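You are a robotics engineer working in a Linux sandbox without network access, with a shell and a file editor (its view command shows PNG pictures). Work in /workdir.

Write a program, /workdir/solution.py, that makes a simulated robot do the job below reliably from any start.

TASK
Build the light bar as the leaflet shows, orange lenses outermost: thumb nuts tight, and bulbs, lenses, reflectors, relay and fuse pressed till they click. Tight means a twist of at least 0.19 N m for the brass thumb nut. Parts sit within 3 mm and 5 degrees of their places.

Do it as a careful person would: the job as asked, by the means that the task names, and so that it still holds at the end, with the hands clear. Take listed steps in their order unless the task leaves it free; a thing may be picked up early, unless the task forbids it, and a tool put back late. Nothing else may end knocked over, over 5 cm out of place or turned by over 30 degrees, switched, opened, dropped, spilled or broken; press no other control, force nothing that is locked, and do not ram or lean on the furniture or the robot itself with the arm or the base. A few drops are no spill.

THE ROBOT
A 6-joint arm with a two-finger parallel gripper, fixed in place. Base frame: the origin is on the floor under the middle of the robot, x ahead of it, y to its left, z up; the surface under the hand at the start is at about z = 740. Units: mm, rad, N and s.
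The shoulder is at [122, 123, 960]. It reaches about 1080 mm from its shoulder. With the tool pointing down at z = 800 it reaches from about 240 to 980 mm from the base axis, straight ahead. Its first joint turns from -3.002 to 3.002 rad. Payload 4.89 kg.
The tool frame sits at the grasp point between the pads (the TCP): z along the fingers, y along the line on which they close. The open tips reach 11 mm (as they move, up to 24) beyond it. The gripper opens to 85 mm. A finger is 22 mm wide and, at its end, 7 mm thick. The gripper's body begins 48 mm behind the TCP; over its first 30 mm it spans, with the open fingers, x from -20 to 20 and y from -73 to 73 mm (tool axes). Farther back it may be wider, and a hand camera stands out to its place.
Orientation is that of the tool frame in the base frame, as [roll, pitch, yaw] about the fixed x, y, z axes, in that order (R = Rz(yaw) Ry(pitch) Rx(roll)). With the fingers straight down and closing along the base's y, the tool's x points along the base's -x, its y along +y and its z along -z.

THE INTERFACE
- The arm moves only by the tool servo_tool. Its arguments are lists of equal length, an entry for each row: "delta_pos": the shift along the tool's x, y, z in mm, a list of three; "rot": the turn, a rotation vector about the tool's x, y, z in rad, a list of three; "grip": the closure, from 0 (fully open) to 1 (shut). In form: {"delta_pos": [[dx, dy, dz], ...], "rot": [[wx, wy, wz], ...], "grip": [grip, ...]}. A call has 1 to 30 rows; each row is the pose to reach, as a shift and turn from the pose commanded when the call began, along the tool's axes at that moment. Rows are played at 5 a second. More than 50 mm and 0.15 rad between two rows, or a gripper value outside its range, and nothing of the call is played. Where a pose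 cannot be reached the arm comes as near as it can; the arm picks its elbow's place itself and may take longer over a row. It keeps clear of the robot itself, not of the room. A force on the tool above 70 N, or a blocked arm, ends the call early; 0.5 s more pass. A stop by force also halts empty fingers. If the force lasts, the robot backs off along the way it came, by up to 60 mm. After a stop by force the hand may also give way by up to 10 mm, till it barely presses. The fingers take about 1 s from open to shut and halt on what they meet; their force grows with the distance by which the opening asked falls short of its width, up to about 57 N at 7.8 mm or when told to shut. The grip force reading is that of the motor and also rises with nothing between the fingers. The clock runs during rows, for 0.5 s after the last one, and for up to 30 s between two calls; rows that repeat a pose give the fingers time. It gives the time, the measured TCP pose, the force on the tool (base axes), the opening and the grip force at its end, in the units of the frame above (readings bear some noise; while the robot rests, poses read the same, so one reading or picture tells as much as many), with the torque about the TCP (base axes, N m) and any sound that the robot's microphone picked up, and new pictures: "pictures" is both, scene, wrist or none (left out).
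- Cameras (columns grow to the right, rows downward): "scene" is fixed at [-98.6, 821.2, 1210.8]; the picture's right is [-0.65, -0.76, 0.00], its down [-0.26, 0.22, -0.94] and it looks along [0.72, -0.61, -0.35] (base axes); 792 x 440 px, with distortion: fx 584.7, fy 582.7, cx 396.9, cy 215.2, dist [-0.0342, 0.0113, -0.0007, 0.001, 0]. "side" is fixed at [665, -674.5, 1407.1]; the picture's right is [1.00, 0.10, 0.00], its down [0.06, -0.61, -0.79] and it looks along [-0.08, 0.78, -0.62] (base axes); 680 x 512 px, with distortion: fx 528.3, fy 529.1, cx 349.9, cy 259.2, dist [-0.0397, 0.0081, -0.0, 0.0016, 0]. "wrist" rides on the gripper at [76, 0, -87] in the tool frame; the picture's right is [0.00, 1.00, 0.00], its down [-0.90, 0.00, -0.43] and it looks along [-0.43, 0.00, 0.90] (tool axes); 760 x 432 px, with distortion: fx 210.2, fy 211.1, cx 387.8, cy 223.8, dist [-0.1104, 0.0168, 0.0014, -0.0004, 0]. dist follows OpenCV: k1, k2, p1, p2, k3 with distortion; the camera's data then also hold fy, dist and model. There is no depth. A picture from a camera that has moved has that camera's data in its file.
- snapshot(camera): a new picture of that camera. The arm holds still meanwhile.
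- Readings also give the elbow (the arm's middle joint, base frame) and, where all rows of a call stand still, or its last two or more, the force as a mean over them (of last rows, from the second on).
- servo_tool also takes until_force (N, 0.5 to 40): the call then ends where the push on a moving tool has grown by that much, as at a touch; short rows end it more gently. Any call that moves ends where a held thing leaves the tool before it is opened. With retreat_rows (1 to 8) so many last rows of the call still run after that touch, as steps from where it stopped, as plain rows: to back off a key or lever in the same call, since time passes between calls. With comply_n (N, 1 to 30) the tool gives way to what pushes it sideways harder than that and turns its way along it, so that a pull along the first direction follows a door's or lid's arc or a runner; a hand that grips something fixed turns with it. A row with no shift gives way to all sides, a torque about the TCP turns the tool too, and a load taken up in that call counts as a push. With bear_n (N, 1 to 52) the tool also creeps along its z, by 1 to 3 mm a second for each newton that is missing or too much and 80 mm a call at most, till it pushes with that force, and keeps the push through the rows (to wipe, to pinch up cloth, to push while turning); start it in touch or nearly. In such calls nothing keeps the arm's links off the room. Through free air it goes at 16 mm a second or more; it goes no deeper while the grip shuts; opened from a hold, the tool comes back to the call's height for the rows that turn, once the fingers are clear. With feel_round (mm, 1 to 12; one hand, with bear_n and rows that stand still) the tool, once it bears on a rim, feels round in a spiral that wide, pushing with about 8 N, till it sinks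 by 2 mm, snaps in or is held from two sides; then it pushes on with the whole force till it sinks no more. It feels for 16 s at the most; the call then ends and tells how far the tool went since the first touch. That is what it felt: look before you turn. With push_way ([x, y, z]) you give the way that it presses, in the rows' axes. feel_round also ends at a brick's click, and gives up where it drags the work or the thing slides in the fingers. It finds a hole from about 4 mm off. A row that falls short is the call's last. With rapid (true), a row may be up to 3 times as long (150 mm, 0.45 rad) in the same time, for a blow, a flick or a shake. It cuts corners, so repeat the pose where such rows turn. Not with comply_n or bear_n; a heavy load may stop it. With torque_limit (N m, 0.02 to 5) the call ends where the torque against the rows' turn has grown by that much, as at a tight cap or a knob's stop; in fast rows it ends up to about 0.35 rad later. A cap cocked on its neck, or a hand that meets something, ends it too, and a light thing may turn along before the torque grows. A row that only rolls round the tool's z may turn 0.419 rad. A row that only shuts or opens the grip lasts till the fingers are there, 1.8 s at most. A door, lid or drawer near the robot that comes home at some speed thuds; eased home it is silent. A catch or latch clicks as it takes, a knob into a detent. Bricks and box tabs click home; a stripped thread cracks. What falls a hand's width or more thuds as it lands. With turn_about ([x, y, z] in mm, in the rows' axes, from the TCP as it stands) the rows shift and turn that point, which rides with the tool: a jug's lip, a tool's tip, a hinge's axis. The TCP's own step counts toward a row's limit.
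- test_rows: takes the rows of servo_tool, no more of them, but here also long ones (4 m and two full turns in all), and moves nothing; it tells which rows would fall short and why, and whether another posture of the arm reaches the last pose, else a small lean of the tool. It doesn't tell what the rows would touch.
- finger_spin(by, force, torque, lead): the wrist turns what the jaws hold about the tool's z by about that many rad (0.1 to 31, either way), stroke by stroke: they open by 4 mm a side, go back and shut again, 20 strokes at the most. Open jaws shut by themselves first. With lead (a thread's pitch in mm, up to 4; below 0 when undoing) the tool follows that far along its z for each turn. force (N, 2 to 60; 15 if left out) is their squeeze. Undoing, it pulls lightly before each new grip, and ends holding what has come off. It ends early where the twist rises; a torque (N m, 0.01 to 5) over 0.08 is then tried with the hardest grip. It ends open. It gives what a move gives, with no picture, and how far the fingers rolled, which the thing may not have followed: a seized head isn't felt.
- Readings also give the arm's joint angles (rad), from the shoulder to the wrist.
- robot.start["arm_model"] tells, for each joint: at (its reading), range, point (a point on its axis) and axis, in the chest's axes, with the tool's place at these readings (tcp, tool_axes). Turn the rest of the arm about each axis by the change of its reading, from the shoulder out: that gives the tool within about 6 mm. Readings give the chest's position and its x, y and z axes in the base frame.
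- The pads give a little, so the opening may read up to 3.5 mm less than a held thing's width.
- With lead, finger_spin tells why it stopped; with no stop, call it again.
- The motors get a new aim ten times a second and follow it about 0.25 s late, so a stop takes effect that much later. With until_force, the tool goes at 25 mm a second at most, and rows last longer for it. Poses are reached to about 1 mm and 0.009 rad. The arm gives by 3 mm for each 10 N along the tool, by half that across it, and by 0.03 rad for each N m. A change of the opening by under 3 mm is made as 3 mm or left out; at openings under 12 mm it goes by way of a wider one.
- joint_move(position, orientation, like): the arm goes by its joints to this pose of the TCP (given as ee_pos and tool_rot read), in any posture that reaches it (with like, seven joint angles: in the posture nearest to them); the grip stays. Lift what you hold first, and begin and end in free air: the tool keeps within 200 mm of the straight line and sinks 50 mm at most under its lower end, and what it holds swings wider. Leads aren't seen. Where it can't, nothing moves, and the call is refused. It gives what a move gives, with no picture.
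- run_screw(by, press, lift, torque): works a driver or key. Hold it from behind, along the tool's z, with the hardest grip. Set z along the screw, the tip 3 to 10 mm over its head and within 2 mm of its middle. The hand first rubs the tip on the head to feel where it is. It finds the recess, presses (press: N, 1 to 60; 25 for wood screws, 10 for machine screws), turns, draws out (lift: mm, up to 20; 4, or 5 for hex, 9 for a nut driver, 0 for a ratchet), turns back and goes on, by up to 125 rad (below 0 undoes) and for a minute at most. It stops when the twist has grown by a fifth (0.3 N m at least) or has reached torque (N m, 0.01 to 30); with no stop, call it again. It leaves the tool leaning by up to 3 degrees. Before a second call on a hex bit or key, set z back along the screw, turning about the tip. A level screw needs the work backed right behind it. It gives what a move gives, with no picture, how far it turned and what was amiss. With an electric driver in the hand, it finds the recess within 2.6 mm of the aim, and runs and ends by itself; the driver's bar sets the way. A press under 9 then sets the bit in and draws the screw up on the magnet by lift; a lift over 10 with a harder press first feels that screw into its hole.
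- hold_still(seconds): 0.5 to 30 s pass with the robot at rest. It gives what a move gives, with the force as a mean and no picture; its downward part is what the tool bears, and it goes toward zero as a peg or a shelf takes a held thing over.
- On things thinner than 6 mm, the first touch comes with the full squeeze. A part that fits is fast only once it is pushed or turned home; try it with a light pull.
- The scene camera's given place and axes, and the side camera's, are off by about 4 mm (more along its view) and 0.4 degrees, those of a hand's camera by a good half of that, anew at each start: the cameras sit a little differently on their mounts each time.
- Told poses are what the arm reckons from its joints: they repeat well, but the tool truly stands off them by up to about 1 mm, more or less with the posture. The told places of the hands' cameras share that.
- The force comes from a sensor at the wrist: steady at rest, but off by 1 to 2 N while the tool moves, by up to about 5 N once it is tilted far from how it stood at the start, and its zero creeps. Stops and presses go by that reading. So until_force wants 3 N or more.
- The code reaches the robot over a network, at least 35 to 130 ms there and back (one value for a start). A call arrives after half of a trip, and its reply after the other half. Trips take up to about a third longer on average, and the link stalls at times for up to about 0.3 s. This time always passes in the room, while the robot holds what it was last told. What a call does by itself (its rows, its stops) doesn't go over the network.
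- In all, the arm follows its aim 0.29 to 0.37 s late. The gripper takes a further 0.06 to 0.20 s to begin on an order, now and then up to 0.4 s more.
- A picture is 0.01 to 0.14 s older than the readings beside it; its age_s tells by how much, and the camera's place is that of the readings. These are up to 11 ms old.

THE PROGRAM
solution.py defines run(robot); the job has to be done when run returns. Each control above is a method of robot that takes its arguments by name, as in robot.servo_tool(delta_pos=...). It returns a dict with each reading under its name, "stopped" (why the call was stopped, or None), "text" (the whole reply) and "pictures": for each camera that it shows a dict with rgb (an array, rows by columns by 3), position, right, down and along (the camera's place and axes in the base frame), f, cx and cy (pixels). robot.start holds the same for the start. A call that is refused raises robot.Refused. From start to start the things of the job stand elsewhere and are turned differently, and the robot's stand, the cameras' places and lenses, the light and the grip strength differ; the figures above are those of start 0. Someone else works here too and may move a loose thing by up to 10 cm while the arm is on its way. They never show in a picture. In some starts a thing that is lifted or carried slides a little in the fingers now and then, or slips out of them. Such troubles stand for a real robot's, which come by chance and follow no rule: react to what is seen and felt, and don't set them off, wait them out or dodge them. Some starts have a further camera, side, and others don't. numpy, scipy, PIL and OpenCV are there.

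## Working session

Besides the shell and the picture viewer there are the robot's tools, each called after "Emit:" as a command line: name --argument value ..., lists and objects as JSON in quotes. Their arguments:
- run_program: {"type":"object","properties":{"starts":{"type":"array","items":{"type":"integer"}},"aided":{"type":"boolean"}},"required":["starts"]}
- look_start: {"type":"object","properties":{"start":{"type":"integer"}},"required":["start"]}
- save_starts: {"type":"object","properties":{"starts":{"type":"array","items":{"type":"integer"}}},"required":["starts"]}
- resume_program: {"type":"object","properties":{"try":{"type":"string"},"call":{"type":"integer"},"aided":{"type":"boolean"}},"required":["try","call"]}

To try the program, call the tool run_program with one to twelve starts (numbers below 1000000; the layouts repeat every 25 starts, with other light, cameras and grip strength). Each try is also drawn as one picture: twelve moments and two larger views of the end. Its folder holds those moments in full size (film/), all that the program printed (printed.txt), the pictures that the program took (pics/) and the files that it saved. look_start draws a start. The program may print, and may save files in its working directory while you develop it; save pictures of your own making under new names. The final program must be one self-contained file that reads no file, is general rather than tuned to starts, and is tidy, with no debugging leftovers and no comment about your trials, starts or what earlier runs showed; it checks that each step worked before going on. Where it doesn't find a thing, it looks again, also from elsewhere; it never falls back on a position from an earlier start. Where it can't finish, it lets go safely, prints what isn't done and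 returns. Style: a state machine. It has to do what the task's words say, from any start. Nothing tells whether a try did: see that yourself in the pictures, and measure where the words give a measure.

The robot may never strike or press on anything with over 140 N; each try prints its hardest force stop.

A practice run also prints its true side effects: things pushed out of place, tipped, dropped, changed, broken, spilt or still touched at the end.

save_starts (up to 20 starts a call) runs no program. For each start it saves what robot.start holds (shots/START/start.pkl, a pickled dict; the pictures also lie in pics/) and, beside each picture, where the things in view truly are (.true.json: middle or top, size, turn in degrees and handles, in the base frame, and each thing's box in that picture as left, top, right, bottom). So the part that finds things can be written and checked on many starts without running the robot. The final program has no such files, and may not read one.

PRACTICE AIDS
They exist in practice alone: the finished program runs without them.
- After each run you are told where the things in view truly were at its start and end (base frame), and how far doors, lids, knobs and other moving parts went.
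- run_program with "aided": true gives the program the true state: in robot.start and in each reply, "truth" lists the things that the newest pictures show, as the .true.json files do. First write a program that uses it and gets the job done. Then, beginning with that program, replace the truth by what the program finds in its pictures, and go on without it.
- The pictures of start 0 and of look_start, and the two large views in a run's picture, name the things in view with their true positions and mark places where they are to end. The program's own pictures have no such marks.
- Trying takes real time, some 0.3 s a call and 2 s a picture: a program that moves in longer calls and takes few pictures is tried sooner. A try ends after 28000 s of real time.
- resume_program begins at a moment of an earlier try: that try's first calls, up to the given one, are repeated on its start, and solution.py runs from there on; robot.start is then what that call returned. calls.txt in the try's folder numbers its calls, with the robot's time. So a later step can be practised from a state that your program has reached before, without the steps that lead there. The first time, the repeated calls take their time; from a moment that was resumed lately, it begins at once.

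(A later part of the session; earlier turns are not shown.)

```bash
cd /workdir && cat src/00_head.py src/10_kin.py src/20_view.py src/30_solids.py
```

```text
"""Builds the light bar of the leaflet.

Things are found by fitting simple solid models to the pictures of the hand camera. A planner picks grips that
reach a part and its place without touching anything else, and turns parts over where no single grip does.
A state machine takes the parts in the leaflet's order and checks each step by sight, touch and sound.
Units are mm, rad and N; a pose is a 4 x 4 matrix in the base frame.
"""
import itertools
from dataclasses import dataclass
from enum import Enum, auto
from functools import cached_property

import cv2
import numpy as np
from scipy import ndimage
from scipy.spatial import cKDTree
from scipy.spatial.transform import Rotation

TABLE_Z = 740.0
X, Y, Z = np.eye(3)
DEG = np.pi / 180
NOTHING = np.zeros((0, 3))


# ---------------------------------------------------------------- geometry

def dot(a, b):
    return np.einsum("...i,...i->...", a, b)


def unit(v):
    return v / np.maximum(norm(v), 1e-12)[..., None]


def norm(v):
    return np.sqrt(dot(v, v))


def wrap(angle):
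    return (angle + np.pi) % (2 * np.pi) - np.pi


def frame(rotation=None, origin=(0, 0, 0)):
    pose = np.eye(4)
    if rotation is not None:
        pose[:3, :3] = rotation
    pose[:3, 3] = origin
    return pose


def shift(*offset):
    return frame(None, np.ravel(offset))


def turn(axis, angle=1.0):
    return frame(cv2.Rodrigues(np.asarray(axis, float) * angle)[0])


def rotvec(pose):
    return Rotation.from_matrix(pose[:3, :3]).as_rotvec()


def inverse(pose):
    return frame(pose[:3, :3].T, -pose[:3, :3].T @ pose[:3, 3])


def apply(pose, points):
    return np.asarray(points) @ pose[:3, :3].T + pose[:3, 3]


def nudged(pose, step):
    """The pose shifted by step[:3] and turned about its own origin by step[3:], both in base axes."""
    return frame(turn(step[3:])[:3, :3] @ pose[:3, :3], pose[:3, 3] + step[:3])


def step_between(pose, other):
    """The step that nudges one pose to the other."""
    return np.append(other[:3, 3] - pose[:3, 3], rotvec(other @ inverse(pose)))


def about(point, pose):
    """The same motion, but turning about the given point."""
    return shift(point) @ pose @ shift(-point)


def swing(start, end):
    """The shortest turn that takes one direction to another."""
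    axis = np.cross(start, end)
    if norm(axis) < 1e-6:
        axis = np.cross(start, X if abs(start[0]) < 0.9 else Y)
    return turn(unit(axis), angle_between(start, end))


def heading(v):
    return np.arctan2(v[1], v[0])


def angle_between(a, b):
    return np.arccos(np.clip(unit(a) @ unit(b), -1, 1))


def upright(tool):
    """The tool's pose with the fingers swung straight down."""
    return about(tool[:3, 3], swing(tool[:3, 2], -Z)) @ tool


DOWN = turn(Y, np.pi)


# ---------------------------------------------------------------- the arm's kinematics

class Kinematics:
    """Elbow-up solutions of the arm. A posture is (base, shoulder, elbow, wrist pitch, wrist yaw, roll)."""

    def __init__(self, start):
        model = start["arm_model"]
        point, axis = np.array(model["point"]), np.array(model["axis"])

        def link(a, b):
            return norm(np.cross(point[b] - point[a], unit(axis[1])))

        self.origin = np.array(start["chest position"]) + point[0]
        self.upper, self.fore = link(1, 3), link(3, 4)
        self.offset = (point[5] - point[0]) @ unit(axis[1])
        self.wrist = abs((point[6] - point[5]) @ unit(axis[5]))
        self.hand = (model["tcp"] - point[5]) @ unit(axis[6])
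        self.low, self.high = np.delete(np.array(model["range"]), 2, axis=0).T + [[0.14], [-0.14]]
        self.low[2] = 0.22
        self.low[4], self.high[4] = 0.35, np.pi - 0.35

    def solve(self, pose):
        """The posture that reaches the pose with room to spare, or None."""
        along = pose[:3, 2]
        centre = pose[:3, 3] - self.hand * along - self.origin
        span = np.hypot(*centre[:2])
        if span < 2 * self.offset:
            return None
        base = heading(centre) - np.arcsin(self.offset / span)
        out = np.array([np.cos(base), np.sin(base), 0])
        yaw = np.arccos(np.clip(along[1] * out[0] - along[0] * out[1], -1, 1))
        dip = np.arctan2(-along @ out, -along[2])
        spur = np.cos(dip) * out - np.sin(dip) * Z
        r, h = centre @ out - self.wrist * np.cos(dip), centre[2] + self.wrist * np.sin(dip)
        bend = (r * r + h * h - self.upper ** 2 - self.fore ** 2) / (2 * self.upper * self.fore)
        if abs(bend) > 1:
            return None
        elbow = np.arccos(bend)
        shoulder = np.arctan2(r, h) - np.arctan2(self.fore * np.sin(elbow), self.upper + self.fore * bend)
        roll = np.arctan2(pose[:3, 1] @ spur, -pose[:3, 0] @ spur)
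        posture = np.array([base, shoulder, elbow, shoulder + elbow - dip, yaw, roll])
        return posture if np.all((posture > self.low) & (posture < self.high)) else None

    def chain(self, posture):
        """The tool's pose and the middles of the elbow and the three wrist joints."""
        base, shoulder, elbow, pitch, yaw, roll = posture
        out, side = np.array([np.cos(base), np.sin(base), 0]), np.array([-np.sin(base), np.cos(base), 0])
        dip = shoulder + elbow - pitch
        spur, drop = np.cos(dip) * out - np.sin(dip) * Z, -np.sin(dip) * out - np.cos(dip) * Z
        joints = self.origin + np.cumsum([
            self.upper * (np.sin(shoulder) * out + np.cos(shoulder) * Z),
            self.fore * (np.sin(shoulder + elbow) * out + np.cos(shoulder + elbow) * Z),
            self.offset * side, self.wrist * spur], axis=0)
        along, across = np.sin(yaw) * drop + np.cos(yaw) * side, np.sin(yaw) * side - np.cos(yaw) * drop
        axes = [np.sin(roll) * across - np.cos(roll) * spur, np.cos(roll) * across + np.sin(roll) * spur, along]
        return frame(np.column_stack(axes), joints[3] + self.hand * along), joints


# ---------------------------------------------------------------- pictures

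PAINTS = {  # ranges of hue, saturation and value
    "red": [(-12, 14, 0.3, 1, 0.14, 2)],
    "orange": [(17, 32, 0.57, 1, 0.22, 2), (15, 24, 0.3, 1, 0.4, 2), (17, 44, 0.5, 1, 0.9, 2)],
    "brass": [(34, 72, 0.2, 1, 0.18, 2), (31, 34, 0.65, 1, 0.18, 2)],
    "yellow": [(44, 72, 0.27, 1, 0.18, 2)],
    "green": [(130, 175, 0.22, 1, 0.1, 2)],
    "blue": [(205, 245, 0.36, 1, 0.12, 2)],
    "wood": [(21, 36, 0.16, 0.6, 0.15, 2)],
    "white": [(-30, 330, 0, 0.06, 0.35, 2), (0, 90, 0, 0.2, 0.35, 2)],
    "grey": [(-30, 330, 0, 0.12, 0.24, 2), (190, 240, 0, 0.36, 0.15, 2)],
    "steel": [(-30, 330, 0, 0.22, 0.15, 2)],
    "black": [(-30, 330, 0, 0.25, 0, 0.33), (-30, 330, 0, 1, 0, 0.15)]}
BITS = {name: 1 << k for k, name in enumerate([*PAINTS, "any", "taken"])}


def finger_tip(opening):
    """How far the finger tips stand beyond the TCP: they swing forward on their links as they shut."""
    return np.sqrt(57.5 ** 2 - (opening / 2 - 5.5) ** 2) - 33.0


class Mount:
    """The hand camera's pose in the tool frame and the colour that it gives to white, till they are calibrated."""

    STATED = frame(np.column_stack([Y, unit(np.array([-0.9, 0, -0.43])), unit(np.array([-0.43, 0, 0.9]))]),
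                   (76, 0, -87))

    def __init__(self):
        self.pose, self.white = self.STATED, np.array([1.04, 1.0, 0.96])


class View:
    """One picture of the hand camera, with the tool's pose and the fingers' opening at that moment."""

    def __init__(self, picture, position, opening, mount):
        axes = np.column_stack([picture["right"], picture["down"], picture["along"]])
        self.tool = frame(Rotation.from_matrix(axes @ Mount.STATED[:3, :3].T).as_matrix(), position)
        self.opening, self.mount = opening, mount
        self.focal = np.array([picture["f"], picture.get("fy", picture["f"])])
        self.middle = np.array([picture["cx"], picture["cy"]]) - 0.5
        self.dist = np.array(picture.get("dist", np.zeros(5)), float)
        self.rgb = cv2.GaussianBlur(np.asarray(picture["rgb"], np.float32), (0, 0), 0.6)

    @property
    def camera(self):
        return self.tool @ self.mount.pose

    @property
    def eye(self):
        return self.camera[:3, 3]

    @cached_property
    def paints(self):
        """The BITS of the paints that each pixel may show; glare may show any."""
        hue, saturation, value = cv2.split(cv2.cvtColor(self.rgb / np.float32(255 * self.mount.white), cv2.COLOR_RGB2HSV))
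        hsv = cv2.merge([(hue + 30) % 360 - 30, saturation, value])
        bits = (self.rgb.min(-1) > 205) * np.uint16(BITS["any"])
        for name, shades in PAINTS.items():
            for ranges in shades:
                bits |= (cv2.inRange(hsv, ranges[::2], ranges[1::2]) > 0) * np.uint16(BITS[name])
        return bits

    def ray(self, pixel):
        seen = ((np.array(pixel) - self.middle) / self.focal).reshape(1, 1, 2)
        straight = cv2.undistortPointsIter(seen, np.eye(3), self.dist, None, None, (cv2.TERM_CRITERIA_COUNT, 20, 0))
        return self.camera[:3, :3] @ unit(np.append(straight, 1))

    def project(self, points):
        local = apply(inverse(self.camera), points)
        depth = np.maximum(local[..., 2], 1 + 0.15 * (np.abs(local[..., 0]) + np.abs(local[..., 1])))
        x, y = local[..., 0] / depth, local[..., 1] / depth
        k1, k2, p1, p2, k3 = self.dist
        r2 = x * x + y * y
        radial = 1 + r2 * (k1 + r2 * (k2 + r2 * k3))
        bent = [x * radial + 2 * p1 * x * y + p2 * (r2 + 2 * x * x),
                y * radial + p1 * (r2 + 2 * y * y) + 2 * p2 * x * y]
        return np.stack(bent, axis=-1) * self.focal + self.middle

    def shows(self, points):
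        """Which points lie in the usable part of the picture and aren't hidden by the gripper."""
        local = apply(inverse(self.camera), points)
        pixel = self.project(points)
        inside = (local[..., 2] > 0.55 * norm(local[..., :2])) & np.all(
            (pixel > 5) & (pixel < np.array(self.rgb.shape[1::-1]) - 6), axis=-1)
        eye = self.mount.pose[:3, 3]
        ray = apply(inverse(self.tool), points) - eye
        half, tip = self.opening / 2, finger_tip(self.opening)
        for plane in (-12, -4, 4, 12):
            share = (plane - eye[0]) / np.minimum(ray[..., 0], -1e-6)
            out, back = np.abs(eye[1] + share * ray[..., 1]) - half, tip - eye[2] - share * ray[..., 2]
            finger = (back > -2) & (out > -2) & (out < 11 + 3 * np.maximum(back - 22, 0))
            inside &= ~((share < 1) & (finger | (back > 52)))
        return inside

    def sample(self, pixels, layer=None):
        grid = pixels.reshape(len(pixels), -1, 2).astype(np.float32)
        layer = self.rgb if layer is None else layer
        values = cv2.remap(layer, grid, None, cv2.INTER_LINEAR, borderMode=cv2.BORDER_REPLICATE)
        return values.reshape(pixels.shape[:-1] + layer.shape[2:])

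    def lookup(self, points, layer):
        pixels = np.clip(self.project(points) + 0.5, 0, np.array(layer.shape[1::-1]) - 1).astype(int)
        return layer[pixels[..., 1], pixels[..., 0]]


def nearest(views, point, count=4):
    """The views that show a point from the shortest distance."""
    return sorted((view for view in views if view.shows(point)), key=lambda view: norm(view.eye - point))[:count]


# ---------------------------------------------------------------- solid models

class Solid:
    """A convex body: a rectangle (half sizes `core`) grown by the radius r at each height z of its profile.

    `paint` names the colour of the bottom, of each band of the profile and of the top. A `boxy` solid has
    sharp upright edges, `soft` lists the rings of the profile that show only in outline, and a solid with a
    single ring is a flat mark.
    """

    def __init__(self, profile, paint, core=(0, 0), at=(0, 0), boxy=False, soft=(), facing=1):
        self.profile, self.soft, self.boxy, self.flat = np.array(profile, float), soft, boxy, len(profile) == 1
        self.paint = [paint] * (len(profile) + 1) if isinstance(paint, str) else paint
        quarter = [45] if boxy else np.linspace(0, 90, 4) if any(core) else np.arange(0, 90, 15)
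        angles = (np.arange(4)[:, None] * 90 + quarter).ravel() * DEG
        corners = np.repeat([[1, 1], [-1, 1], [-1, -1], [1, -1]], len(quarter), axis=0) * np.array(core) + at
        outward = np.column_stack([np.cos(angles), np.sin(angles)]) * (np.sqrt(2) if boxy else 1)
        self.rings = np.array([np.insert(corners + r * outward, 2, z, axis=1) for z, r in self.profile])
        self.chords = np.roll(self.rings, -1, axis=1) - self.rings
        walls = unit(np.cross(self.chords[:-1], np.diff(self.rings, axis=0)))
        cap = np.tile(Z * facing, (1, len(angles), 1))
        self.normals = np.concatenate([cap if self.flat else -cap, walls, cap])
        self.planes = np.vstack([walls.reshape(-1, 3), -Z, Z])
        self.limits = np.append((walls * self.rings[:-1]).sum(-1), [-self.profile[0, 0], self.profile[-1, 0]])
        self.middle = self.rings[[0, -1]].mean((0, 1))
        self.radius = norm(self.rings - self.middle).max()

    def edges(self, step):
        """Rows of point, direction, both faces' normals, length and whether it shows off the outline too."""
        def rows(start, chord, first, second, sharp):
            count = max(1, round(norm(chord) / step))
            return [[*(start + chord * (k + 0.5) / count), *unit(chord), *first, *second, norm(chord) / count, sharp]
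                    for k in range(count)]

        found = []
        for j, i in np.ndindex(self.rings.shape[:2]):
            point, above = self.rings[j, i], self.normals[j + 1]
            found += rows(point, self.chords[j, i], self.normals[j, i], above[i], j not in self.soft)
            if j + 1 < len(self.rings):
                found += rows(point, self.rings[j + 1, i] - point, above[i - 1], above[i], self.boxy)
        return np.array(found)

    def faces(self, step):
        """Evenly spread points of the surface, with their normals and the names of their colours."""
        def spread(length):
            count = max(1, round(length / step))
            return (np.arange(count) + 0.5) / count

        found = []
        for j in range(len(self.rings) - 1):
            run = np.append(0, np.cumsum(norm(self.chords[j])))
            for along in spread(run[-1]) * run[-1]:
                i = np.searchsorted(run, along) - 1
                low, high = self.rings[j:j + 2, i] + self.chords[j:j + 2, i] * (along - run[i]) / (run[i + 1] - run[i])
                found += [(low + (high - low) * k, self.normals[j + 1, i], self.paint[j + 1])
                          for k in spread(norm(high - low))]
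        for j in (-1,) if self.flat else (0, -1):
            low, size = self.rings[j].min(0), np.ptp(self.rings[j], axis=0)
            grid = low + size * [(u, v, 0) for u in spread(size[0]) for v in spread(size[1])]
            found += [(point, self.normals[j, 0], self.paint[j]) for point in grid[self.within(grid, j) > 0.5]]
        return [np.array(column) for column in zip(*found)] or [np.zeros((0, 3)), np.zeros((0, 3)), np.zeros(0, str)]

    def within(self, points, ring):
        inward = unit(np.cross(Z, self.chords[ring]))
        return (points @ inward.T - (self.rings[ring] * inward).sum(1)).min(1)

    def covers(self, points):
        if self.flat:
            return (np.abs(points[:, 2] - self.profile[0, 0]) < 0.2) & (self.within(points, 0) > -0.5)
        return (points @ self.planes.T - self.limits).max(1) < 0.1

    def span(self, origins, ways, inset=0.0):
        """Where the lines origin + t * way enter and leave the solid; they miss it if they leave first."""
        room, rate = self.limits - inset - origins @ self.planes.T, ways @ self.planes.T
        crossing = room / np.where(np.abs(rate) < 1e-9, 1e-9, rate)
        return (np.where(rate <= -1e-9, crossing, -np.inf).max(-1), np.where(rate > -1e-9, crossing, np.inf).min(-1))


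def box(size, heights, paint, at=(0, 0), corner=0):
    """A block; `corner` is the radius of its upright edges."""
    radius = corner or 0.3
    return Solid([(z, radius) for z in heights], paint, np.array(size) / 2 - radius, at, boxy=not corner)


def drum(diameter, heights, paint, at=(0, 0), facing=1):
    return Solid([(z, diameter / 2) for z in heights], paint, at=at, facing=facing)


class Model:
    """A rigid thing made of solids, sampled along its edges and over its faces.
    `clearness` is the share of its edges that a fair picture shows."""

    def __init__(self, solids, step, clearness=0.5):
        self.clearness = clearness
        self.solids = [solid for solid in solids if not solid.flat]
        edges = np.vstack([solid.edges(step) for solid in solids])
        self.points, self.ways, self.sides = edges[:, :3], edges[:, 3:6], edges[:, 6:12].reshape(-1, 2, 3)
        self.lengths, self.sharp = edges[:, 12], edges[:, 13] > 0
        faces = []
        for solid in solids:
            columns = solid.faces(1.5 * step)
            hidden = np.zeros(len(columns[0]), bool)
            for other in solids:
                if other is not solid and not solid.flat:
                    hidden |= other.covers(columns[0])
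            faces.append([column[~hidden] for column in columns])
        self.skin, self.normals, paints = (np.concatenate(column) for column in zip(*faces))
        self.paints, self.patch = np.array([BITS[name] for name in paints]), (1.5 * step) ** 2
        self.corners = np.vstack([solid.rings.reshape(-1, 3) for solid in self.solids])
        self.cloud = np.vstack([self.skin, self.points[self.sharp], self.corners])
        self.middle = (self.corners.min(0) + self.corners.max(0)) / 2
        self.radius = norm(self.corners - self.middle).max()

    def hides(self, points, eye):
        """Which of the points can't be seen from the eye (all in the model's frame)."""
        hidden, ways = np.zeros(len(points), bool), unit(eye - points)
        for solid in self.solids:
            offset = solid.middle - points
            near = np.flatnonzero((offset ** 2).sum(1) - (offset * ways).sum(1) ** 2 < solid.radius ** 2)
            if len(near):
                enter, leave = solid.span(points[near], ways[near], 0.12)
                hidden[near] |= leave > np.maximum(enter, 0)
        return hidden

    def outline(self, eye):
        """The edge samples that face the eye as an outline, a crease or a change of colour."""
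        front = np.einsum("nsk,nk->ns", self.sides, eye - self.points) > 0
        return np.flatnonzero((front[:, 0] ^ front[:, 1]) | (self.sharp & front.all(1)))


@dataclass(eq=False)
class Thing:
    model: Model
    pose: np.ndarray
    likeness: float = 0.0

    @property
    def middle(self):
        return apply(self.pose, self.model.middle)

    @property
    def cloud(self):
        return apply(self.pose, self.model.cloud)

    def hides(self, points, eye):
        back = inverse(self.pose)
        return self.model.hides(apply(back, points), apply(back, eye))

    def spans(self, points, margin=0):
        """Which points lie over or under the thing's own ground plan."""
        offset = np.abs(apply(inverse(self.pose), points) - self.model.middle)
        return np.all((offset < np.ptp(self.model.corners, axis=0) / 2 + margin)[..., :2], axis=-1)
```

```bash
cd /workdir && cat src/35_models.py src/40_fit.py
```

```text
# ---------------------------------------------------------------- the kit

BAR_TOP, BOARD_TOP = 14.0, 8.5
LAMPS = [(-140, 26), (140, 26)]
HOLES, BAYS = (-62, 62), (-26, 26)
STUDS = [(x + dx, y) for x, y in LAMPS for dx in HOLES]
PEGS = [(-140, -36), (140, -36)]
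RELAY_SOCKET, FUSE_SOCKET = (0, 30), (0, -30)

BAR = Model([Solid([(3, 2.6), (11, 2.8), (13, 2), (BAR_TOP, 0.1)], "white", (217, 62), boxy=True, soft=(0, 1, 3)),
             box((34, 34), (BAR_TOP, 26.5), "black", RELAY_SOCKET, 3),
             box((36, 16), (BAR_TOP, 27.5), "black", FUSE_SOCKET, 3),
             *[drum(5, (BAR_TOP, 40), "steel", at) for at in STUDS],
             *[drum(8, (BAR_TOP, 19), "black", at) for at in PEGS],
             *[drum(8, [BAR_TOP], "brass", (x + dx, y)) for x, y in LAMPS for dx in BAYS]], 3)


def board(holder, height):
    return Model([box((199.6, 323.6), (0, BOARD_TOP), "wood"),
                  box(holder, (BOARD_TOP, height), "grey", (68, -106.5), 2),
                  *[box((8, 50), (BOARD_TOP, 16.5), "any", (x, 134)) for x in (-45, 45)],
                  *[box((19.6, 19.6), (BOARD_TOP, 16.6), "grey", (x, -140.5), 2) for x in (-43, 19)],
                  *[drum(11.8, [16.6], "any", (x, -140.5)) for x in (-43, 19)]], 3)


BOARDS = [board((31.8, 31.8), 20.6), board((33.7, 15.7), 21.6)]
LEAFLET = Model([box((420, 297), (-1, 0), "white", (0, 148.5))], 6)
LEAFLET_STANCE = turn(X, 60 * DEG)
GASKET = Model([box((148, 56), (0, 4), "black", corner=7),
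                *[drum(7.4, [4], "any", (x, 0)) for x in HOLES],
                *[drum(12.5, [4], "any", (x, 0)) for x in BAYS]], 2.5)
BACK = Model([box((148, 56), (0, 9.8), "grey", corner=7),
              *[box((1.4, 41.5), (9.8, 14.6), "grey", (x + dx, 0)) for x in BAYS for dx in (-18.1, 18.1)],
              *[box((34.8, 1.4), (9.8, 14.6), "grey", (x, y)) for x in BAYS for y in (-20, 20)],
              *[box((34.8, 38.6), [9.8], "steel", (x, 0)) for x in BAYS],
              *[drum(18, (9.8, 13.2), "steel", (x, 0)) for x in BAYS],
              *[drum(11, [13.2], "any", (x, 0)) for x in BAYS],
              *[drum(7, [9.8], "any", (x, 0)) for x in HOLES]], 2.5)
NUT = Model([drum(16, (0, 4), "brass"),
             Solid([(4, 8), (6, 11.8), (17.6, 11.8), (18, 3.3)], ["brass"] * 4 + ["any"]),
             drum(8.2, [0], "any", facing=-1)], 1.5)
BULB = Model([Solid([(0, 4), (1, 4.8), (10, 4.8)], "steel", soft=(0,)),
              Solid([(10, 6.3), (13, 6.9), (17, 6.9), (23.2, 6.9), (26.6, 6.9), (27.6, 6.3)],
                    ["steel", "steel", "white", "yellow", "white", "white", "white"], soft=(1, 4, 5)),
              drum(9.5, [27.6], "yellow")], 1.3, 0.27)
RED_LENS, ORANGE_LENS = (Model([Solid([(0, 2.7), (26, 2.7), (27.7, 1.7), (28.6, 0.3)], paint, (19.2, 21.3), soft=(1, 3)),
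                                Solid([(0, 0.3)], paint, (19.2, 21.2), boxy=True, facing=-1)], 2, 0.45)
                         for paint in ("red", "orange"))
REFLECTOR = Model([Solid([(0, 21.9), (7.8, 21.9), (9.7, 19.8)], ["black", "black", "any", "red"])], 2)
RELAY = Model([box((27.4, 27.4), (11.2, 36.9), "blue"),
               *[box((6.2, 0.8), (0, 11.2), "steel", (x, y)) for x in (-7, 7) for y in (-7, 7)]], 1.5)
FUSE = Model([box((28.8, 8.4), (12.6, 33), "yellow"),
              *[box((8, 0.8), (0, 12.6), "steel", (x, 0)) for x in (-8.4, 8.4)]], 1.5)
PLATES, ROUND = (GASKET, BACK), (NUT, BULB, REFLECTOR)


# ---------------------------------------------------------------- fitting models to pictures

def visible(points, view, things):
    shown = view.shows(points)
    for thing in things:
        if shown.any():
            shown[shown] = ~thing.hides(points[shown], view.eye)
    return shown


class Tracing:
    """The edges of a thing that one view shows, and the picture's edges that lie nearest to them."""

    def __init__(self, thing, view, others):
        index = thing.model.outline(apply(inverse(thing.pose), view.eye))
        self.index = index[visible(apply(thing.pose, thing.model.points[index]), view, [thing, *others])]
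        self.model, self.view = thing.model, view

    def match(self, pose, reach):
        """Searches `reach` pixels to both sides of each edge sample. Sets, for each of them: its place, the
        picture's shift for a shift in space, the offset found, its weight, and how well the edge is borne out."""
        self.points = apply(pose, self.model.points[self.index])
        pixel, *moved = self.view.project(self.points + np.vstack([np.zeros(3), np.eye(3) / 4])[:, None])
        jacobian = np.stack(moved - pixel, axis=-1) * 4
        along = np.einsum("nik,nk->ni", jacobian, self.model.ways[self.index] @ pose[:3, :3].T)
        self.length = norm(along) * self.model.lengths[self.index]
        along = unit(along)
        across = along[:, ::-1] * [1, -1]
        self.slope = np.einsum("ni,nik->nk", across, jacobian)
        steps = np.arange(-reach - 1, reach + 1.1, 0.5)
        strip = self.view.sample(pixel[:, None, None] + across[:, None, None] * steps[:, None]
                                 + along[:, None, None] * np.array([-0.75, 0.75])[:, None, None])
        profile = strip[:, 0] + strip[:, 1]
        rise = norm(profile[:, 2:] - profile[:, :-2]) ** 2 / 4
        skew = norm(strip[:, 1, 1:-1] - strip[:, 0, 1:-1]) ** 2 / 2.25
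        contrast = np.maximum(rise - 2 * skew, 0) / (rise + (2.5 + 0.01 * norm(profile[:, 1:-1])) ** 2)
        linear = norm(profile[:, 2:] ** 2 - profile[:, :-2] ** 2) ** 2
        left, peak, right = linear[:, :-2], linear[:, 1:-1], linear[:, 2:]
        offset = steps[2:-2] + 0.25 * (right - left) / np.maximum(2 * peak - left - right, 1e-6)
        strength = contrast[:, 1:-1] * ((peak >= left) & (peak > right))
        best = np.arange(len(pixel)), (strength * np.exp(-(offset / reach) ** 2)).argmax(1)
        self.offset = np.clip(offset[best], -reach, reach)
        self.support = strength[best] * np.exp(-(self.offset / 1.0) ** 2)
        self.weight = strength[best] * self.length / (1 + (3 * self.offset / reach) ** 2)
        gap = pixel[cKDTree(pixel).query(pixel, min(7, len(pixel)))[1]] - pixel[:, None]
        beside, ahead = np.abs(dot(gap, across[:, None])), np.abs(dot(gap, along[:, None]))
        self.weight[((beside > 0.4 + 0.5 * ahead) & (beside < 3)).any(1)] *= 0.25
        return self

    def rows(self, pivot):
        return np.hstack([self.slope, np.cross(self.points - pivot, self.slope)])


def trace(thing, views, others):
    tracings = [Tracing(thing, view, others) for view in views]
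    return [tracing for tracing in tracings if len(tracing.index) > 5]


def solve_step(rows, offsets, weights, stiffness, drift):
    """A least-squares step that also pulls back the drift from the first guess, as stiffly as given."""
    weighted = rows.T * weights
    return np.linalg.solve(weighted @ rows + stiffness, weighted @ offsets - stiffness @ drift)


def leeway(*sigmas, axes=np.eye(3)):
    """The stiffness that lets a fit shift and turn about this much along and about the given axes."""
    both = np.kron(np.eye(2), axes)
    return both @ np.diag(np.array(sigmas, float) ** -2) @ both.T


FREE = leeway(5, 5, 5, 0.3, 0.3, 0.3)
LEVEL = leeway(5, 5, 1, 1e-4, 1e-4, 0.3)
SLIDING = leeway(5, 5, 0.01, 1e-5, 1e-5, 0.3)
FAIR, GOOD = 0.5, 0.85  # of likeness


def fit(thing, views, others=(), stiffness=FREE, reaches=(4, 3, 2, 2), rounds=2):
    """Moves the thing till its edges lie on those of the pictures.
    Returns the length in pixels of the edges that do, and that of all its edges in view."""
    drift, tracings = np.zeros(6), []
    for reach in reaches:
        tracings = trace(thing, views, others)
        for _ in range(rounds if tracings else 0):
            pivot = thing.middle
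            rows = np.vstack([tracing.match(thing.pose, reach).rows(pivot) for tracing in tracings])
            step = solve_step(rows, np.concatenate([t.offset for t in tracings]),
                              np.concatenate([t.weight for t in tracings]), stiffness, drift)
            thing.pose = shift(step[:3]) @ about(pivot, turn(step[3:])) @ thing.pose
            drift += step
    return sum(t.support @ t.length for t in tracings), sum(t.length.sum() for t in tracings) + 10


def skin_seen(thing, view, others=()):
    """The places of the thing's skin that the view shows, and their paints."""
    points, normals = apply(thing.pose, thing.model.skin), thing.model.normals @ thing.pose[:3, :3].T
    shown = (dot(normals, unit(view.eye - points)) > 0.35) & (thing.model.paints != BITS["any"])
    shown[shown] = visible(points[shown] + 0.3 * normals[shown], view, [thing, *others])
    return points[shown], thing.model.paints[shown]


def paint_share(thing, views, others=()):
    """The share of the thing's skin that has the right colour in the pictures."""
    right, total = 0, 3
    for view in views:
        points, paints = skin_seen(thing, view, others)
        right += np.count_nonzero(view.lookup(points, view.paints) & (paints | BITS["any"]))
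        total += len(points)
    return right / total


def likeness(thing, views, others=(), stiffness=FREE, reaches=(4, 3, 2, 2)):
    """Fits the thing and tells, from 0 to about 1, how well its edges and colours agree with the pictures."""
    borne, length = fit(thing, views, others, stiffness, reaches)
    return borne / length * paint_share(thing, views, others) / thing.model.clearness


def merit(thing, views, others, reaches):
    """Fits the thing, sets its likeness, and tells how much of the pictures it explains."""
    borne, length = fit(thing, views, others, FREE, reaches)
    share = paint_share(thing, views, others)
    thing.likeness = borne / length * share / thing.model.clearness
    return (borne - 0.12 * length) * share


def evolve(poses, brood, chance, pivot, spreads, score):
    """Tries random steps from each pose, turning it about a point of its own; returns the best ones and their scores."""
    tries = np.repeat(poses, brood, axis=0)
    steps = chance.normal(0, 1, (len(tries), 6)) * spreads
    steps[::brood] = 0
    pivots = tries[:, :3, :3] @ pivot + tries[:, :3, 3] + steps[:, :3]
    tries[:, :3, :3] = Rotation.from_rotvec(steps[:, 3:]).as_matrix() @ tries[:, :3, :3]
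    tries[:, :3, 3] = pivots - tries[:, :3, :3] @ pivot
    scores = score(tries).reshape(-1, brood)
    return tries[np.arange(len(poses)) * brood + scores.argmax(1)], scores.max(1)


def calibrate(mount, thing, views):
    """Finds how the camera sits on the hand from views of one thing with the hand turned and leaning."""
    stiffness = np.diag(np.array([10, 10, 3, 1e-4, 1e-4, 0.1, 3, 3, 3, 0.01, 0.01, 0.01]) ** -2.0)
    drift = np.zeros(12)
    for reach in (10, 8, 6, 4, 3, 2, 2, 2):
        tracings = [tracing.match(thing.pose, reach) for tracing in trace(thing, views, ())]
        rows = np.vstack([np.hstack([t.rows(thing.pose[:3, 3]),
                                     -t.rows(t.view.eye) @ np.kron(np.eye(2), t.view.tool[:3, :3])])
                          for t in tracings])
        step = solve_step(rows, np.concatenate([t.offset for t in tracings]),
                          np.concatenate([t.weight for t in tracings]), stiffness, drift)
        thing.pose, mount.pose = nudged(thing.pose, step[:6]), nudged(mount.pose, step[6:])
        drift += step


def balance(mount, thing, views):
    """Takes the camera's white from a thing that is mostly white."""
    colours = np.vstack([view.lookup(skin_seen(thing, view)[0], view.rgb) for view in views])
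    colours = colours[(colours.max(1) < 248) & (colours.min(1) > 100)]
    if len(colours) > 300:
        mount.white = np.median(colours / colours.mean(1, keepdims=True), axis=0)
    for view in views:
        vars(view).pop("paints", None)
```

```bash
cd /workdir && cat src/45_sweep.py src/50_find.py src/55_job.py
```

```text
# ---------------------------------------------------------------- finding large flat things

def edge_layers(rgb, painted):
    """A picture's edges, as the cosine and sine of twice their normal's angle, and where it has a paint."""
    dx, dy = (cv2.Sobel(np.log(rgb + 20), -1, *order) for order in ((0, 1), (1, 0)))
    xx, xy, yy = dot(dx, dx), dot(dx, dy), dot(dy, dy)
    return np.float32(np.stack([(xx - yy) / (xx + yy + 0.2), 2 * xy / (xx + yy + 0.2), painted], axis=-1))


def plan_view(views, points, paint, known):
    """The edge layers of a level grid of points. Nearer views count more; known things are left out."""
    total, weights = np.zeros(points.shape), np.full(points.shape[:2], 1e-3)
    for view in views:
        shown = ndimage.binary_erosion(view.shows(points), iterations=2, border_value=1)
        layers = edge_layers(view.sample(view.project(points)), view.lookup(points, view.paints) & paint > 0)
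        weight = shown * (300 / norm(points - view.eye)) ** 6
        total += layers * weight[..., None]
        weights += weight
    for thing in known:
        total[thing.spans(points, 4)] = 0
    return cv2.GaussianBlur(np.float32(total / weights[..., None]), (0, 0), 0.7)


def stencil(model, stance, level, cell, paint):
    """What plan_view would show of the model's edges at that level and of its paint, about the origin."""
    half = int(norm(apply(stance, model.corners)[:, :2]).max() / cell) + 2
    points, ways = apply(stance, model.points), model.ways @ stance[:3, :3].T
    shown = (np.abs(points[:, 2] - level) < 2) & (np.abs(ways[:, 2]) < 0.01)
    angles, shares = 2 * heading(ways[shown].T), model.lengths[shown] / model.lengths[shown].sum()
    skin = apply(stance, model.skin[(model.paints == paint) & (model.normals @ stance[2, :3] > 0.3)])
    layers = np.zeros((2 * half + 1, 2 * half + 1, 3), np.float32)
    for k, (places, values) in enumerate([(points[shown], -np.cos(angles) * shares),
                                          (points[shown], -np.sin(angles) * shares), (skin, 0.3 / len(skin))]):
        np.add.at(layers[..., k], tuple(np.round(places[:, :2] / cell).astype(int).T + half), values)
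    return layers


def sweep(model, stance, level, views, zone, known, cell, count):
    """The likeliest poses of a model anywhere within a zone's points and turned any way about the upright.
    `stance` lifts it to its height, and `level` is the height of the edges to go by."""
    paint = np.bincount(model.paints).argmax()
    low, high = zone[:, :2].min(0) - model.radius, zone[:, :2].max(0) + model.radius
    grid = np.mgrid[low[0]:high[0]:cell, low[1]:high[1]:cell].transpose(1, 2, 0)
    plan = plan_view(views, np.insert(grid, 2, level, axis=-1), paint, known)
    best, yaws = np.zeros(grid.shape[:2]), np.zeros(grid.shape[:2])
    for yaw in np.arange(0, 2 * np.pi, 2.5 * cell / model.radius):
        shape = stencil(model, turn(Z, yaw) @ stance, level, cell, paint)
        score = np.pad(cv2.matchTemplate(plan, shape, cv2.TM_CCORR), len(shape) // 2)
        yaws[score > best] = yaw
        best = np.maximum(best, score)
    peaks = np.argwhere((best == ndimage.maximum_filter(best, 9)) & (best > 0.25))
    peaks = sorted(map(tuple, peaks), key=lambda peak: -best[peak])[:count]
    return [shift(*grid[peak], 0) @ turn(Z, yaws[peak]) @ stance for peak in peaks]


def locate(model, stance, level, views, zone, known):
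    """The best match for a thing that stands on the table, either way round; None where nothing looks like it."""
    found = []
    for pose, yaw in itertools.product(sweep(model, stance, level, views, zone, known, 5, 3), (0, np.pi)):
        thing = Thing(model, about(pose[:3, 3], turn(Z, yaw)) @ pose)
        near = sorted(views, key=lambda view: norm(view.eye - pose[:3, 3]))[:6]
        thing.likeness = likeness(thing, near, (), SLIDING, (7, 5, 3, 2))
        found.append(thing)
    return max(found, key=lambda thing: thing.likeness, default=None)


def thickness(plate):
    return plate.solids[0].profile[-1, 0]


def rummage(model, point, views, known):
    """The likeliest poses of a plate that lies anyhow near a point, found by random steps toward blurred edges."""
    chance, paint = np.random.default_rng(0), np.bincount(model.paints).argmax()
    rim = np.flatnonzero((model.points[:, 2] == thickness(model)) & (model.solids[0].within(model.points, 0) < 0.5))[::5]
    inner = np.array([(x, y, thickness(model)) for x in (-66, -52, 0, 52, 66) for y in (-18, 18)])
    samples = np.vstack([model.points[rim], model.points[rim] + model.ways[rim], inner])
    sharp = {view: edge_layers(view.rgb, view.paints & paint > 0) for view in views}
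    for (view, layers), thing in itertools.product(sharp.items(), known):
        for pixel in view.project(apply(thing.pose, thing.model.points[Tracing(thing, view, ()).index])):
            cv2.circle(layers, np.int32(pixel + 0.5), 3, (0, 0, 0), -1)

    def scores(poses, blurred):
        points, total = samples @ poses[:, :3, :3].transpose(0, 2, 1) + poses[:, None, :3, 3], 0
        for view, layers in blurred.items():
            pixels, ahead, painted = np.split(view.project(points), [len(rim), 2 * len(rim)], axis=1)
            edges, angles = view.sample(pixels, layers), 2 * heading((ahead - pixels).T).T
            total += (edges[..., 0] * np.cos(angles) - edges[..., 1] * np.sin(angles)).clip(0, 1).mean(1)
            total += 0.3 * view.sample(painted, layers)[..., 2].mean(1)
        return total * (points[..., 2].min(1) > TABLE_Z)

    poses = np.array([shift(*point[:2] + chance.uniform(-70, 70, 2), TABLE_Z + chance.uniform(0, 35))
                      @ turn(chance.normal(0, 0.15, 3)) @ turn(Z, chance.uniform(0, np.pi)) for _ in range(6000)])
    merits = None
    for blur, kept in ((12, 300), (10, 200), (8, 120), (6, 80), (5, 50), (4, 30), (3, 20), (2, 12), (1.5, 8)):
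        blurred = {view: cv2.GaussianBlur(layers, (0, 0), blur) * np.float32([0.6 * blur, 0.6 * blur, 1])
                   for view, layers in sharp.items()}
        merits = scores(poses, blurred) if merits is None else merits
        poses, merits = evolve(poses[np.argsort(-merits)[:kept]], 4000 // kept, chance, model.middle,
                               0.5 * blur * np.array([1, 1, 0.7, 0.016, 0.016, 0.02]), lambda tries: scores(tries, blurred))
    return poses[np.argsort(-merits)[:3]]


def confirm_plate(model, pose, views, others):
    """The plate as the views show it near a pose; None if they don't, or show the other kind of plate."""
    merits = {}
    for rival in PLATES:
        plate = Thing(rival, pose @ shift(Z * (thickness(model) - thickness(rival))))
        merits[plate] = merit(plate, views, others, (7, 5, 3, 2))
    plate = max(merits, key=merits.get)
    return plate if plate.model is model and plate.likeness > FAIR + 0.1 else None


# ---------------------------------------------------------------- finding small coloured things

class Search:
    """What is needed to tell a small part by its colour and to guess how it lies. `ups` are the
    directions of its frame that point up where it lies flat."""

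    def __init__(self, model, paint, ups):
        self.model, self.bit = model, BITS[paint]
        own = model.skin[model.paints == self.bit]
        self.heart, self.size = Z * np.percentile(own[:, 2], [25, 75]).mean(), np.ptp(own, axis=0)
        painted = np.flatnonzero(model.paints != BITS["any"])
        self.chosen = np.random.default_rng(0).permutation(painted)[:130]
        self.patch = model.patch * len(painted) / len(self.chosen)
        self.rests = [np.array([turn(Z, yaw * DEG) @ swing(up, Z) @ shift(-self.heart)
                                for yaw in range(0, 360 if up[2] == 0 else 1 if model in ROUND else 180, 15)])
                      for up in ups]

    def cover(self, poses, layers):
        """For each pose, the area in mm2 that would have the right colour less that which wouldn't."""
        turns = poses[:, :3, :3].transpose(0, 2, 1)
        points = self.model.skin[self.chosen] @ turns + poses[:, None, :3, 3]
        normals, paints, total = self.model.normals[self.chosen] @ turns, self.model.paints[self.chosen], 0
        for view, layer in layers.items():
            bits = view.lookup(points, layer)
            worth = np.select([bits & paints > 0, bits & BITS["any"] > 0, bits == BITS["taken"]], [1, 0.5, 0], -1)
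            facing = np.maximum(normals @ unit(view.eye - points[0, 0]), 0)
            total = total + worth * facing @ np.where(paints == self.bit, 1, 0.5)
        return total * self.patch / len(layers)

    def shows_colour(self, thing, layers):
        seen = [(view, *skin_seen(thing, view)) for view in layers]
        bits = np.concatenate([view.lookup(points[paints == self.bit], layers[view]) for view, points, paints in seen])
        return np.count_nonzero(bits & self.bit) > 0.3 * len(bits)

    def climb(self, poses, layers, freedom, count):
        """Betters the poses' cover by random steps, and returns the best few that differ, with their cover."""
        chance, covers = np.random.default_rng(1), self.cover(poses, layers)
        for kept, spread in ((8, 4), (8, 3), (6, 2), (4, 1.5), (3, 0.8)):
            poses = poses[np.argsort(-covers)[:kept * count]]
            poses, covers = evolve(poses, 40 * count // len(poses), chance, self.heart, spread * np.array(freedom),
                                   lambda tries: self.cover(tries, layers))
        distinct = []
        for k in np.argsort(-covers):
            if not any(alike(self.model, poses[k], pose, 25 * DEG) and abs(pose[2, 3] - poses[k, 2, 3]) < 4
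                       for _, pose in distinct):
                distinct.append((covers[k], poses[k]))
        return distinct[:count]

    def flat_guesses(self, point, ray, layers):
        for rests in self.rests:
            heights = TABLE_Z + np.array([0, BOARD_TOP, BAR_TOP]) - apply(rests[0], self.model.corners)[:, 2].min()
            poses = np.vstack([shift(point + ray * (height - point[2]) / ray[2]) @ rests for height in heights])
            yield from self.climb(poses, layers, [1, 1, 0, 0, 0, 0.03], 2)

    def tumbled_guesses(self, point, ray, layers):
        turns = [frame(rotation) @ shift(-self.heart) for rotation in Rotation.random(100, 0).as_matrix()]
        return self.climb(shift(point) @ np.vstack([turns, *self.rests]), layers, [1, 1, 1, 0.04, 0.04, 0.04], 4)

    def mixups(self, pose):
        """The poses that the coloured body could be mistaken for."""
        found = [pose]
        for swap in Rotation.create_group("O").as_matrix():
            other = pose @ about(self.heart, frame(swap))
            same_shape = np.all(np.abs(np.abs(swap @ self.size) - self.size) < 9)
            if same_shape and not any(alike(self.model, other, earlier, 0.1) for earlier in found):
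                found.append(other)
        return found[1:]


SEARCHES = {search.model: search for search in [
    Search(RED_LENS, "red", [Z, X, Y]), Search(REFLECTOR, "red", [Z]), Search(ORANGE_LENS, "orange", [Z, X, Y]),
    Search(RELAY, "blue", [-Z, X]), Search(NUT, "brass", [Z, -Z, X]), Search(FUSE, "yellow", [Z, X, Y]),
    Search(BULB, "yellow", [Z, -Z, X])]}
BLOBS = [BITS["red"], BITS["orange"], BITS["blue"], BITS["brass"] | BITS["yellow"]]


def alike(model, pose, other, limit):
    """Whether two poses are turned the same way, given that each part looks the same after half a turn."""
    return angle_between(pose[:3, 2], other[:3, 2]) < limit and (
        model in ROUND or abs(pose[:3, 0] @ other[:3, 0]) > np.cos(limit))


def identify(point, ray, searches, layers, others, hint=None):
    """The part that best explains the colour seen along a ray through a point, if any does."""
    views, results = list(layers), [(0, Thing(None, None), None)]
    others = [other for other in others if norm(other.middle - point) < other.model.radius + 50]

    def attempt(search, pose):
        thing = Thing(search.model, pose)
        worth = merit(thing, views, others, (5, 3, 2)) * max(search.cover(thing.pose[None], layers)[0], 0) ** 0.3
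        if thing.model in (RED_LENS, ORANGE_LENS) and thing.pose[2, 2] < 0.5:
            worth *= 0.75
        if thing.cloud[:, 2].min() > TABLE_Z - 4 and search.shows_colour(thing, layers):
            results.append((worth, thing, search))
            results.sort(key=lambda result: -result[0])

    if hint is not None:
        attempt(searches[0], hint)
    for guess in (Search.flat_guesses, Search.tumbled_guesses, Search.flat_guesses):
        guesses = [(cover, search, pose) for search in searches for cover, pose in guess(search, point, ray, layers)]
        most = max(cover for cover, _, _ in guesses)
        for cover, search, pose in guesses:
            if cover > max(0.5 * most, 25):
                attempt(search, pose)
        _, thing, search = results[0]
        for pose in search.mixups(thing.pose) if thing.likeness > 0.3 else ():
            attempt(search, pose)
        _, thing, search = results[0]
        if thing.likeness > GOOD or most < 25 or (search is None and guess is Search.tumbled_guesses):
            break
        if search:
            point, ray = apply(thing.pose, search.heart), Z
    return results[0][1] if results[0][1].likeness > FAIR else None


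def blot(layers, thing):
    """Marks what a known thing hides, or shows of its own colour, as taken."""
    for view, layer in layers.items():
        mask = np.zeros(layer.shape, np.uint8)
        if thing.model in SEARCHES:
            groups = [thing.model.corners]
        else:
            groups = [point + 3 * np.vstack([X, Y, -X, -Y]) for point in thing.model.skin[thing.model.paints == BITS["brass"]]]
        for group in groups:
            if apply(inverse(view.camera) @ thing.pose, group[0])[2] > 10:
                cv2.fillConvexPoly(mask, cv2.convexHull(np.int32(view.project(apply(thing.pose, group)) + 0.5)), 1)
        layer[cv2.dilate(mask, np.ones((5, 5))) > 0] = BITS["taken"]


def open_layers(views, known):
    """The paints that each view shows, with the known things blotted out."""
    layers = {view: view.paints.copy() for view in views}
    for thing in known:
        blot(layers, thing)
    return layers


def blob_rays(view, layer, bits):
    """The rays through the middle of each patch of a colour, with its glare and holes filled in."""
    mask = layer & bits > 0
    mask = ndimage.binary_dilation(ndimage.binary_erosion(mask), iterations=8, mask=mask | (layer & BITS["any"] > 0))
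    depth = cv2.distanceTransform(np.uint8(ndimage.binary_fill_holes(mask)), cv2.DIST_L2, 3)
    labels = ndimage.label(depth > 1.3)[0]
    for k, (rows, columns) in enumerate(ndimage.find_objects(labels), 1):
        inner = depth[rows, columns] * (labels[rows, columns] == k)
        yield view.ray(np.argwhere(inner > 0.9 * inner.max()).mean(0)[::-1] + (columns.start, rows.start))


def discover(views, known, searched):
    """Finds the small parts that the views show besides the known things, at points that `searched` admits."""
    layers, found = open_layers(views, known), []
    for bits in BLOBS:
        tried = []
        for view in views:
            for ray in blob_rays(view, layers[view], bits):
                line = view.eye + np.outer((TABLE_Z + np.arange(4, 50, 2) - view.eye[2]) / min(ray[2], -0.1), ray)
                near = {other: layers[other] for other in nearest(views, line[6])} if searched(line[6]) else {}
                if view not in near or len(near) < 2:
                    continue
                votes = np.mean([other.lookup(line, layer) & (bits | BITS["any"]) > 0 for other, layer in near.items()], 0)
                point = line[votes == votes.max()][:12].mean(0)
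                if votes.max() < 0.5 or any(norm(point - place) < 6 for place in tried):
                    continue
                tried.append(point)
                thing = identify(point, ray, [search for search in SEARCHES.values() if search.bit & bits], near, known + found)
                if thing and all(norm(thing.middle - other.middle) > 12 for other in known + found):
                    found.append(thing)
                    blot(layers, thing)
    return found


def recognise(thing, views, others):
    """The thing as new views show it at about its known place, or None if it isn't there.
    A poor match may turn out to be another part of like colour."""
    if thing.model in PLATES:
        return confirm_plate(thing.model, thing.pose, views, others)
    search, layers = SEARCHES[thing.model], open_layers(views, others)
    heart = apply(thing.pose, search.heart)
    seen = identify(heart, Z, [search], layers, others, thing.pose)
    if seen and seen.likeness < GOOD:
        bits = next(bits for bits in BLOBS if bits & search.bit)
        rivals = [other for other in SEARCHES.values() if other.bit & bits and other is not search]
        return identify(heart, Z, [search, *rivals], layers, others, seen.pose) if rivals else seen
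    return seen


def find_in_hand(model, in_hand, skew, view):
    """A held part as the view shows it. The fingers leave it free only to slide and turn between them,
    unless they took it with a skew, some of which may be left."""
    play = 0.003 + abs(skew) / 2
    stiffness = leeway(0.5, 0.2 + 20 * abs(skew), 0.5, play, 0.03, play, axes=view.tool[:3, :3])
    pads, expected = apply(view.tool, Z * (finger_tip(view.opening) - 6)), view.tool @ in_hand
    across = view.tool[:3, 1]
    down = unit(across * across[2] - Z)

    def fitted(change, reaches):
        thing = Thing(model, change @ expected)
        thing.likeness = likeness(thing, [view], (), stiffness, reaches)
        return thing

    changes = [about(pads, turn(Z, -share * skew)) for share in (0.3, 0.6, 1) if skew]
    changes += [shift(fall * down + side * np.cross(across, down)) @ about(pads, turn(across, tilt / model.radius))
                for fall, side in ((0, 0), (4, 0), (8, 0), (-4, 0), (2, 4), (2, -4)) for tilt in (0, -4, 4)]
    held = fitted(np.eye(4), (3, 2, 2))
    slid = max((fitted(change, (6, 4, 2)) for change in changes), key=lambda thing: thing.likeness)
    slid = fitted(slid.pose @ inverse(expected), (3, 2, 2))
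    return slid if slid.likeness > 1.15 * held.likeness + 0.08 else held


# ---------------------------------------------------------------- the job

@dataclass(eq=False)
class Kind:
    name: str
    model: Model
    body: tuple  # the heights between which the fingers may take it
    entry: float  # how far above its seat it first meets what guides it
    rests: tuple  # which of its directions point up where it is put down to be gripped anew, best first
    clicks: bool = True
    drop: float = 0.0  # how far above its seat it may be let go

    @property
    def caught(self):
        """Below this height above its seat, it has surely found its way in."""
        return 0.8 * self.entry - 0.4

    def is_started(self, pose, seat):
        """Whether it stands in what guides it, so that it only has to be pushed or turned home."""
        offset = pose[:3, 3] - seat[:3, 3]
        in_line = self.model in ROUND or abs(pose[:3, 0] @ seat[:3, 0]) > np.cos(4 * DEG)
        return in_line and norm(offset[:2]) < 2.5 and offset[2] < self.caught and pose[2, 2] > np.cos(10 * DEG)

    @cached_property
    def grips(self):
        """Ways to take it: the tool's axes and the pads' middle in its frame, its width, and the gripped face."""
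        found = []
        for axis in range(self.model in ROUND, 3 if self.model.radius < 30 else 2):
            heights = self.model.corners[:, 2]
            body = self.model.corners[heights < 0.1 if axis == 2 else (heights >= self.body[0]) & (heights <= self.body[1])]
            low, high = body.min(0), body.max(0)
            if axis == 2:
                high[2] = heights.max()
            elif self.model in ROUND:
                low[0] = high[0] = 0
            elif self.model in PLATES:
                low[0], high[0] = low[0] + 9, high[0] - 9
            size, middle = high - low, (high + low) / 2
            if size[axis] > 60:
                continue
            face = np.array(list(itertools.product(*[
                np.linspace(-side / 2, side / 2, int(side) + 1) if k != axis else [0] for k, side in enumerate(size)])))
            stations = (0, -20, 20, -42, 42, -56, 56) if self.model in PLATES else (0,)
            for station, angle, flip in itertools.product(stations, np.arange(0, 360, 7.5) * DEG, (0, np.pi)):
                pose = shift(middle + station * X) @ swing(Y, np.eye(3)[axis]) @ turn(Y, angle) @ turn(Z, flip)
                found.append((pose, size[axis], ((face - station * X) @ pose[:3, :3])[:, ::2]))
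        return found


NUT_HOLD = 7.5  # how far above the underside of a nut the finger tips stay, to clear the rims of the lamp back
KINDS = {kind.model: kind for kind in [
    Kind("gasket", GASKET, (0, 4), 26, (Z,), clicks=False, drop=6.0),
    Kind("lamp back", BACK, (0, 9.8), 22, (Z,), clicks=False),
    Kind("thumb nut", NUT, (6, 17.6), 12, (Z, X), clicks=False),
    Kind("bulb", BULB, (13, 26.6), 10, (X,)),
    Kind("red lens", RED_LENS, (0, 26), 4, (Z, X, Y)),
    Kind("orange lens", ORANGE_LENS, (0, 26), 4, (Z, X, Y)),
    Kind("reflector", REFLECTOR, (0, 7.8), 5, (Z, X)),
    Kind("relay", RELAY, (11.2, 36.9), 11.2, (X, Y)),
    Kind("fuse", FUSE, (12.6, 33), 12.6, (Y,))]}


@dataclass(eq=False)
class Job:
    """One part's place: `spot` in the frame of the bar, or of the part that fills the `host` job."""
    kind: Kind
    where: str
    spot: tuple
    host: "Job" = None
    part: Thing = None
    attempts: int = 0

    @property
    def done(self):
        return self.part is not None

    def __str__(self):
        return f"{self.where} {self.kind.name}".strip()


def leaflet_jobs():
    sides = list(zip(("left", "right"), LAMPS))
    backs = [Job(KINDS[BACK], side, (x, y, BAR_TOP + 4)) for side, (x, y) in sides]
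    ends = [(back, f"{back.where} {end}", sign * np.sign(back.spot[0]))
            for back in backs for end, sign in (("outer", 1), ("inner", -1))]
    return [*[Job(KINDS[GASKET], side, (x, y, BAR_TOP)) for side, (x, y) in sides],
            *backs,
            *[Job(KINDS[NUT], end, tuple(np.add(back.spot, (way * HOLES[1], 0, 10)))) for back, end, way in ends],
            *[Job(KINDS[BULB], end, (way * BAYS[1], 0, 3.2), back) for back, end, way in ends],
            *[Job(KINDS[RED_LENS], back.where, (way * BAYS[1], 0, 10.8), back) for back, _, way in ends[1::2]],
            *[Job(KINDS[ORANGE_LENS], back.where, (way * BAYS[1], 0, 10.8), back) for back, _, way in ends[::2]],
            *[Job(KINDS[REFLECTOR], side, (*peg, BAR_TOP)) for (side, _), peg in zip(sides, PEGS)],
            Job(KINDS[RELAY], "", (*RELAY_SOCKET, 15.3)),
            Job(KINDS[FUSE], "", (*FUSE_SOCKET, 15))]
```

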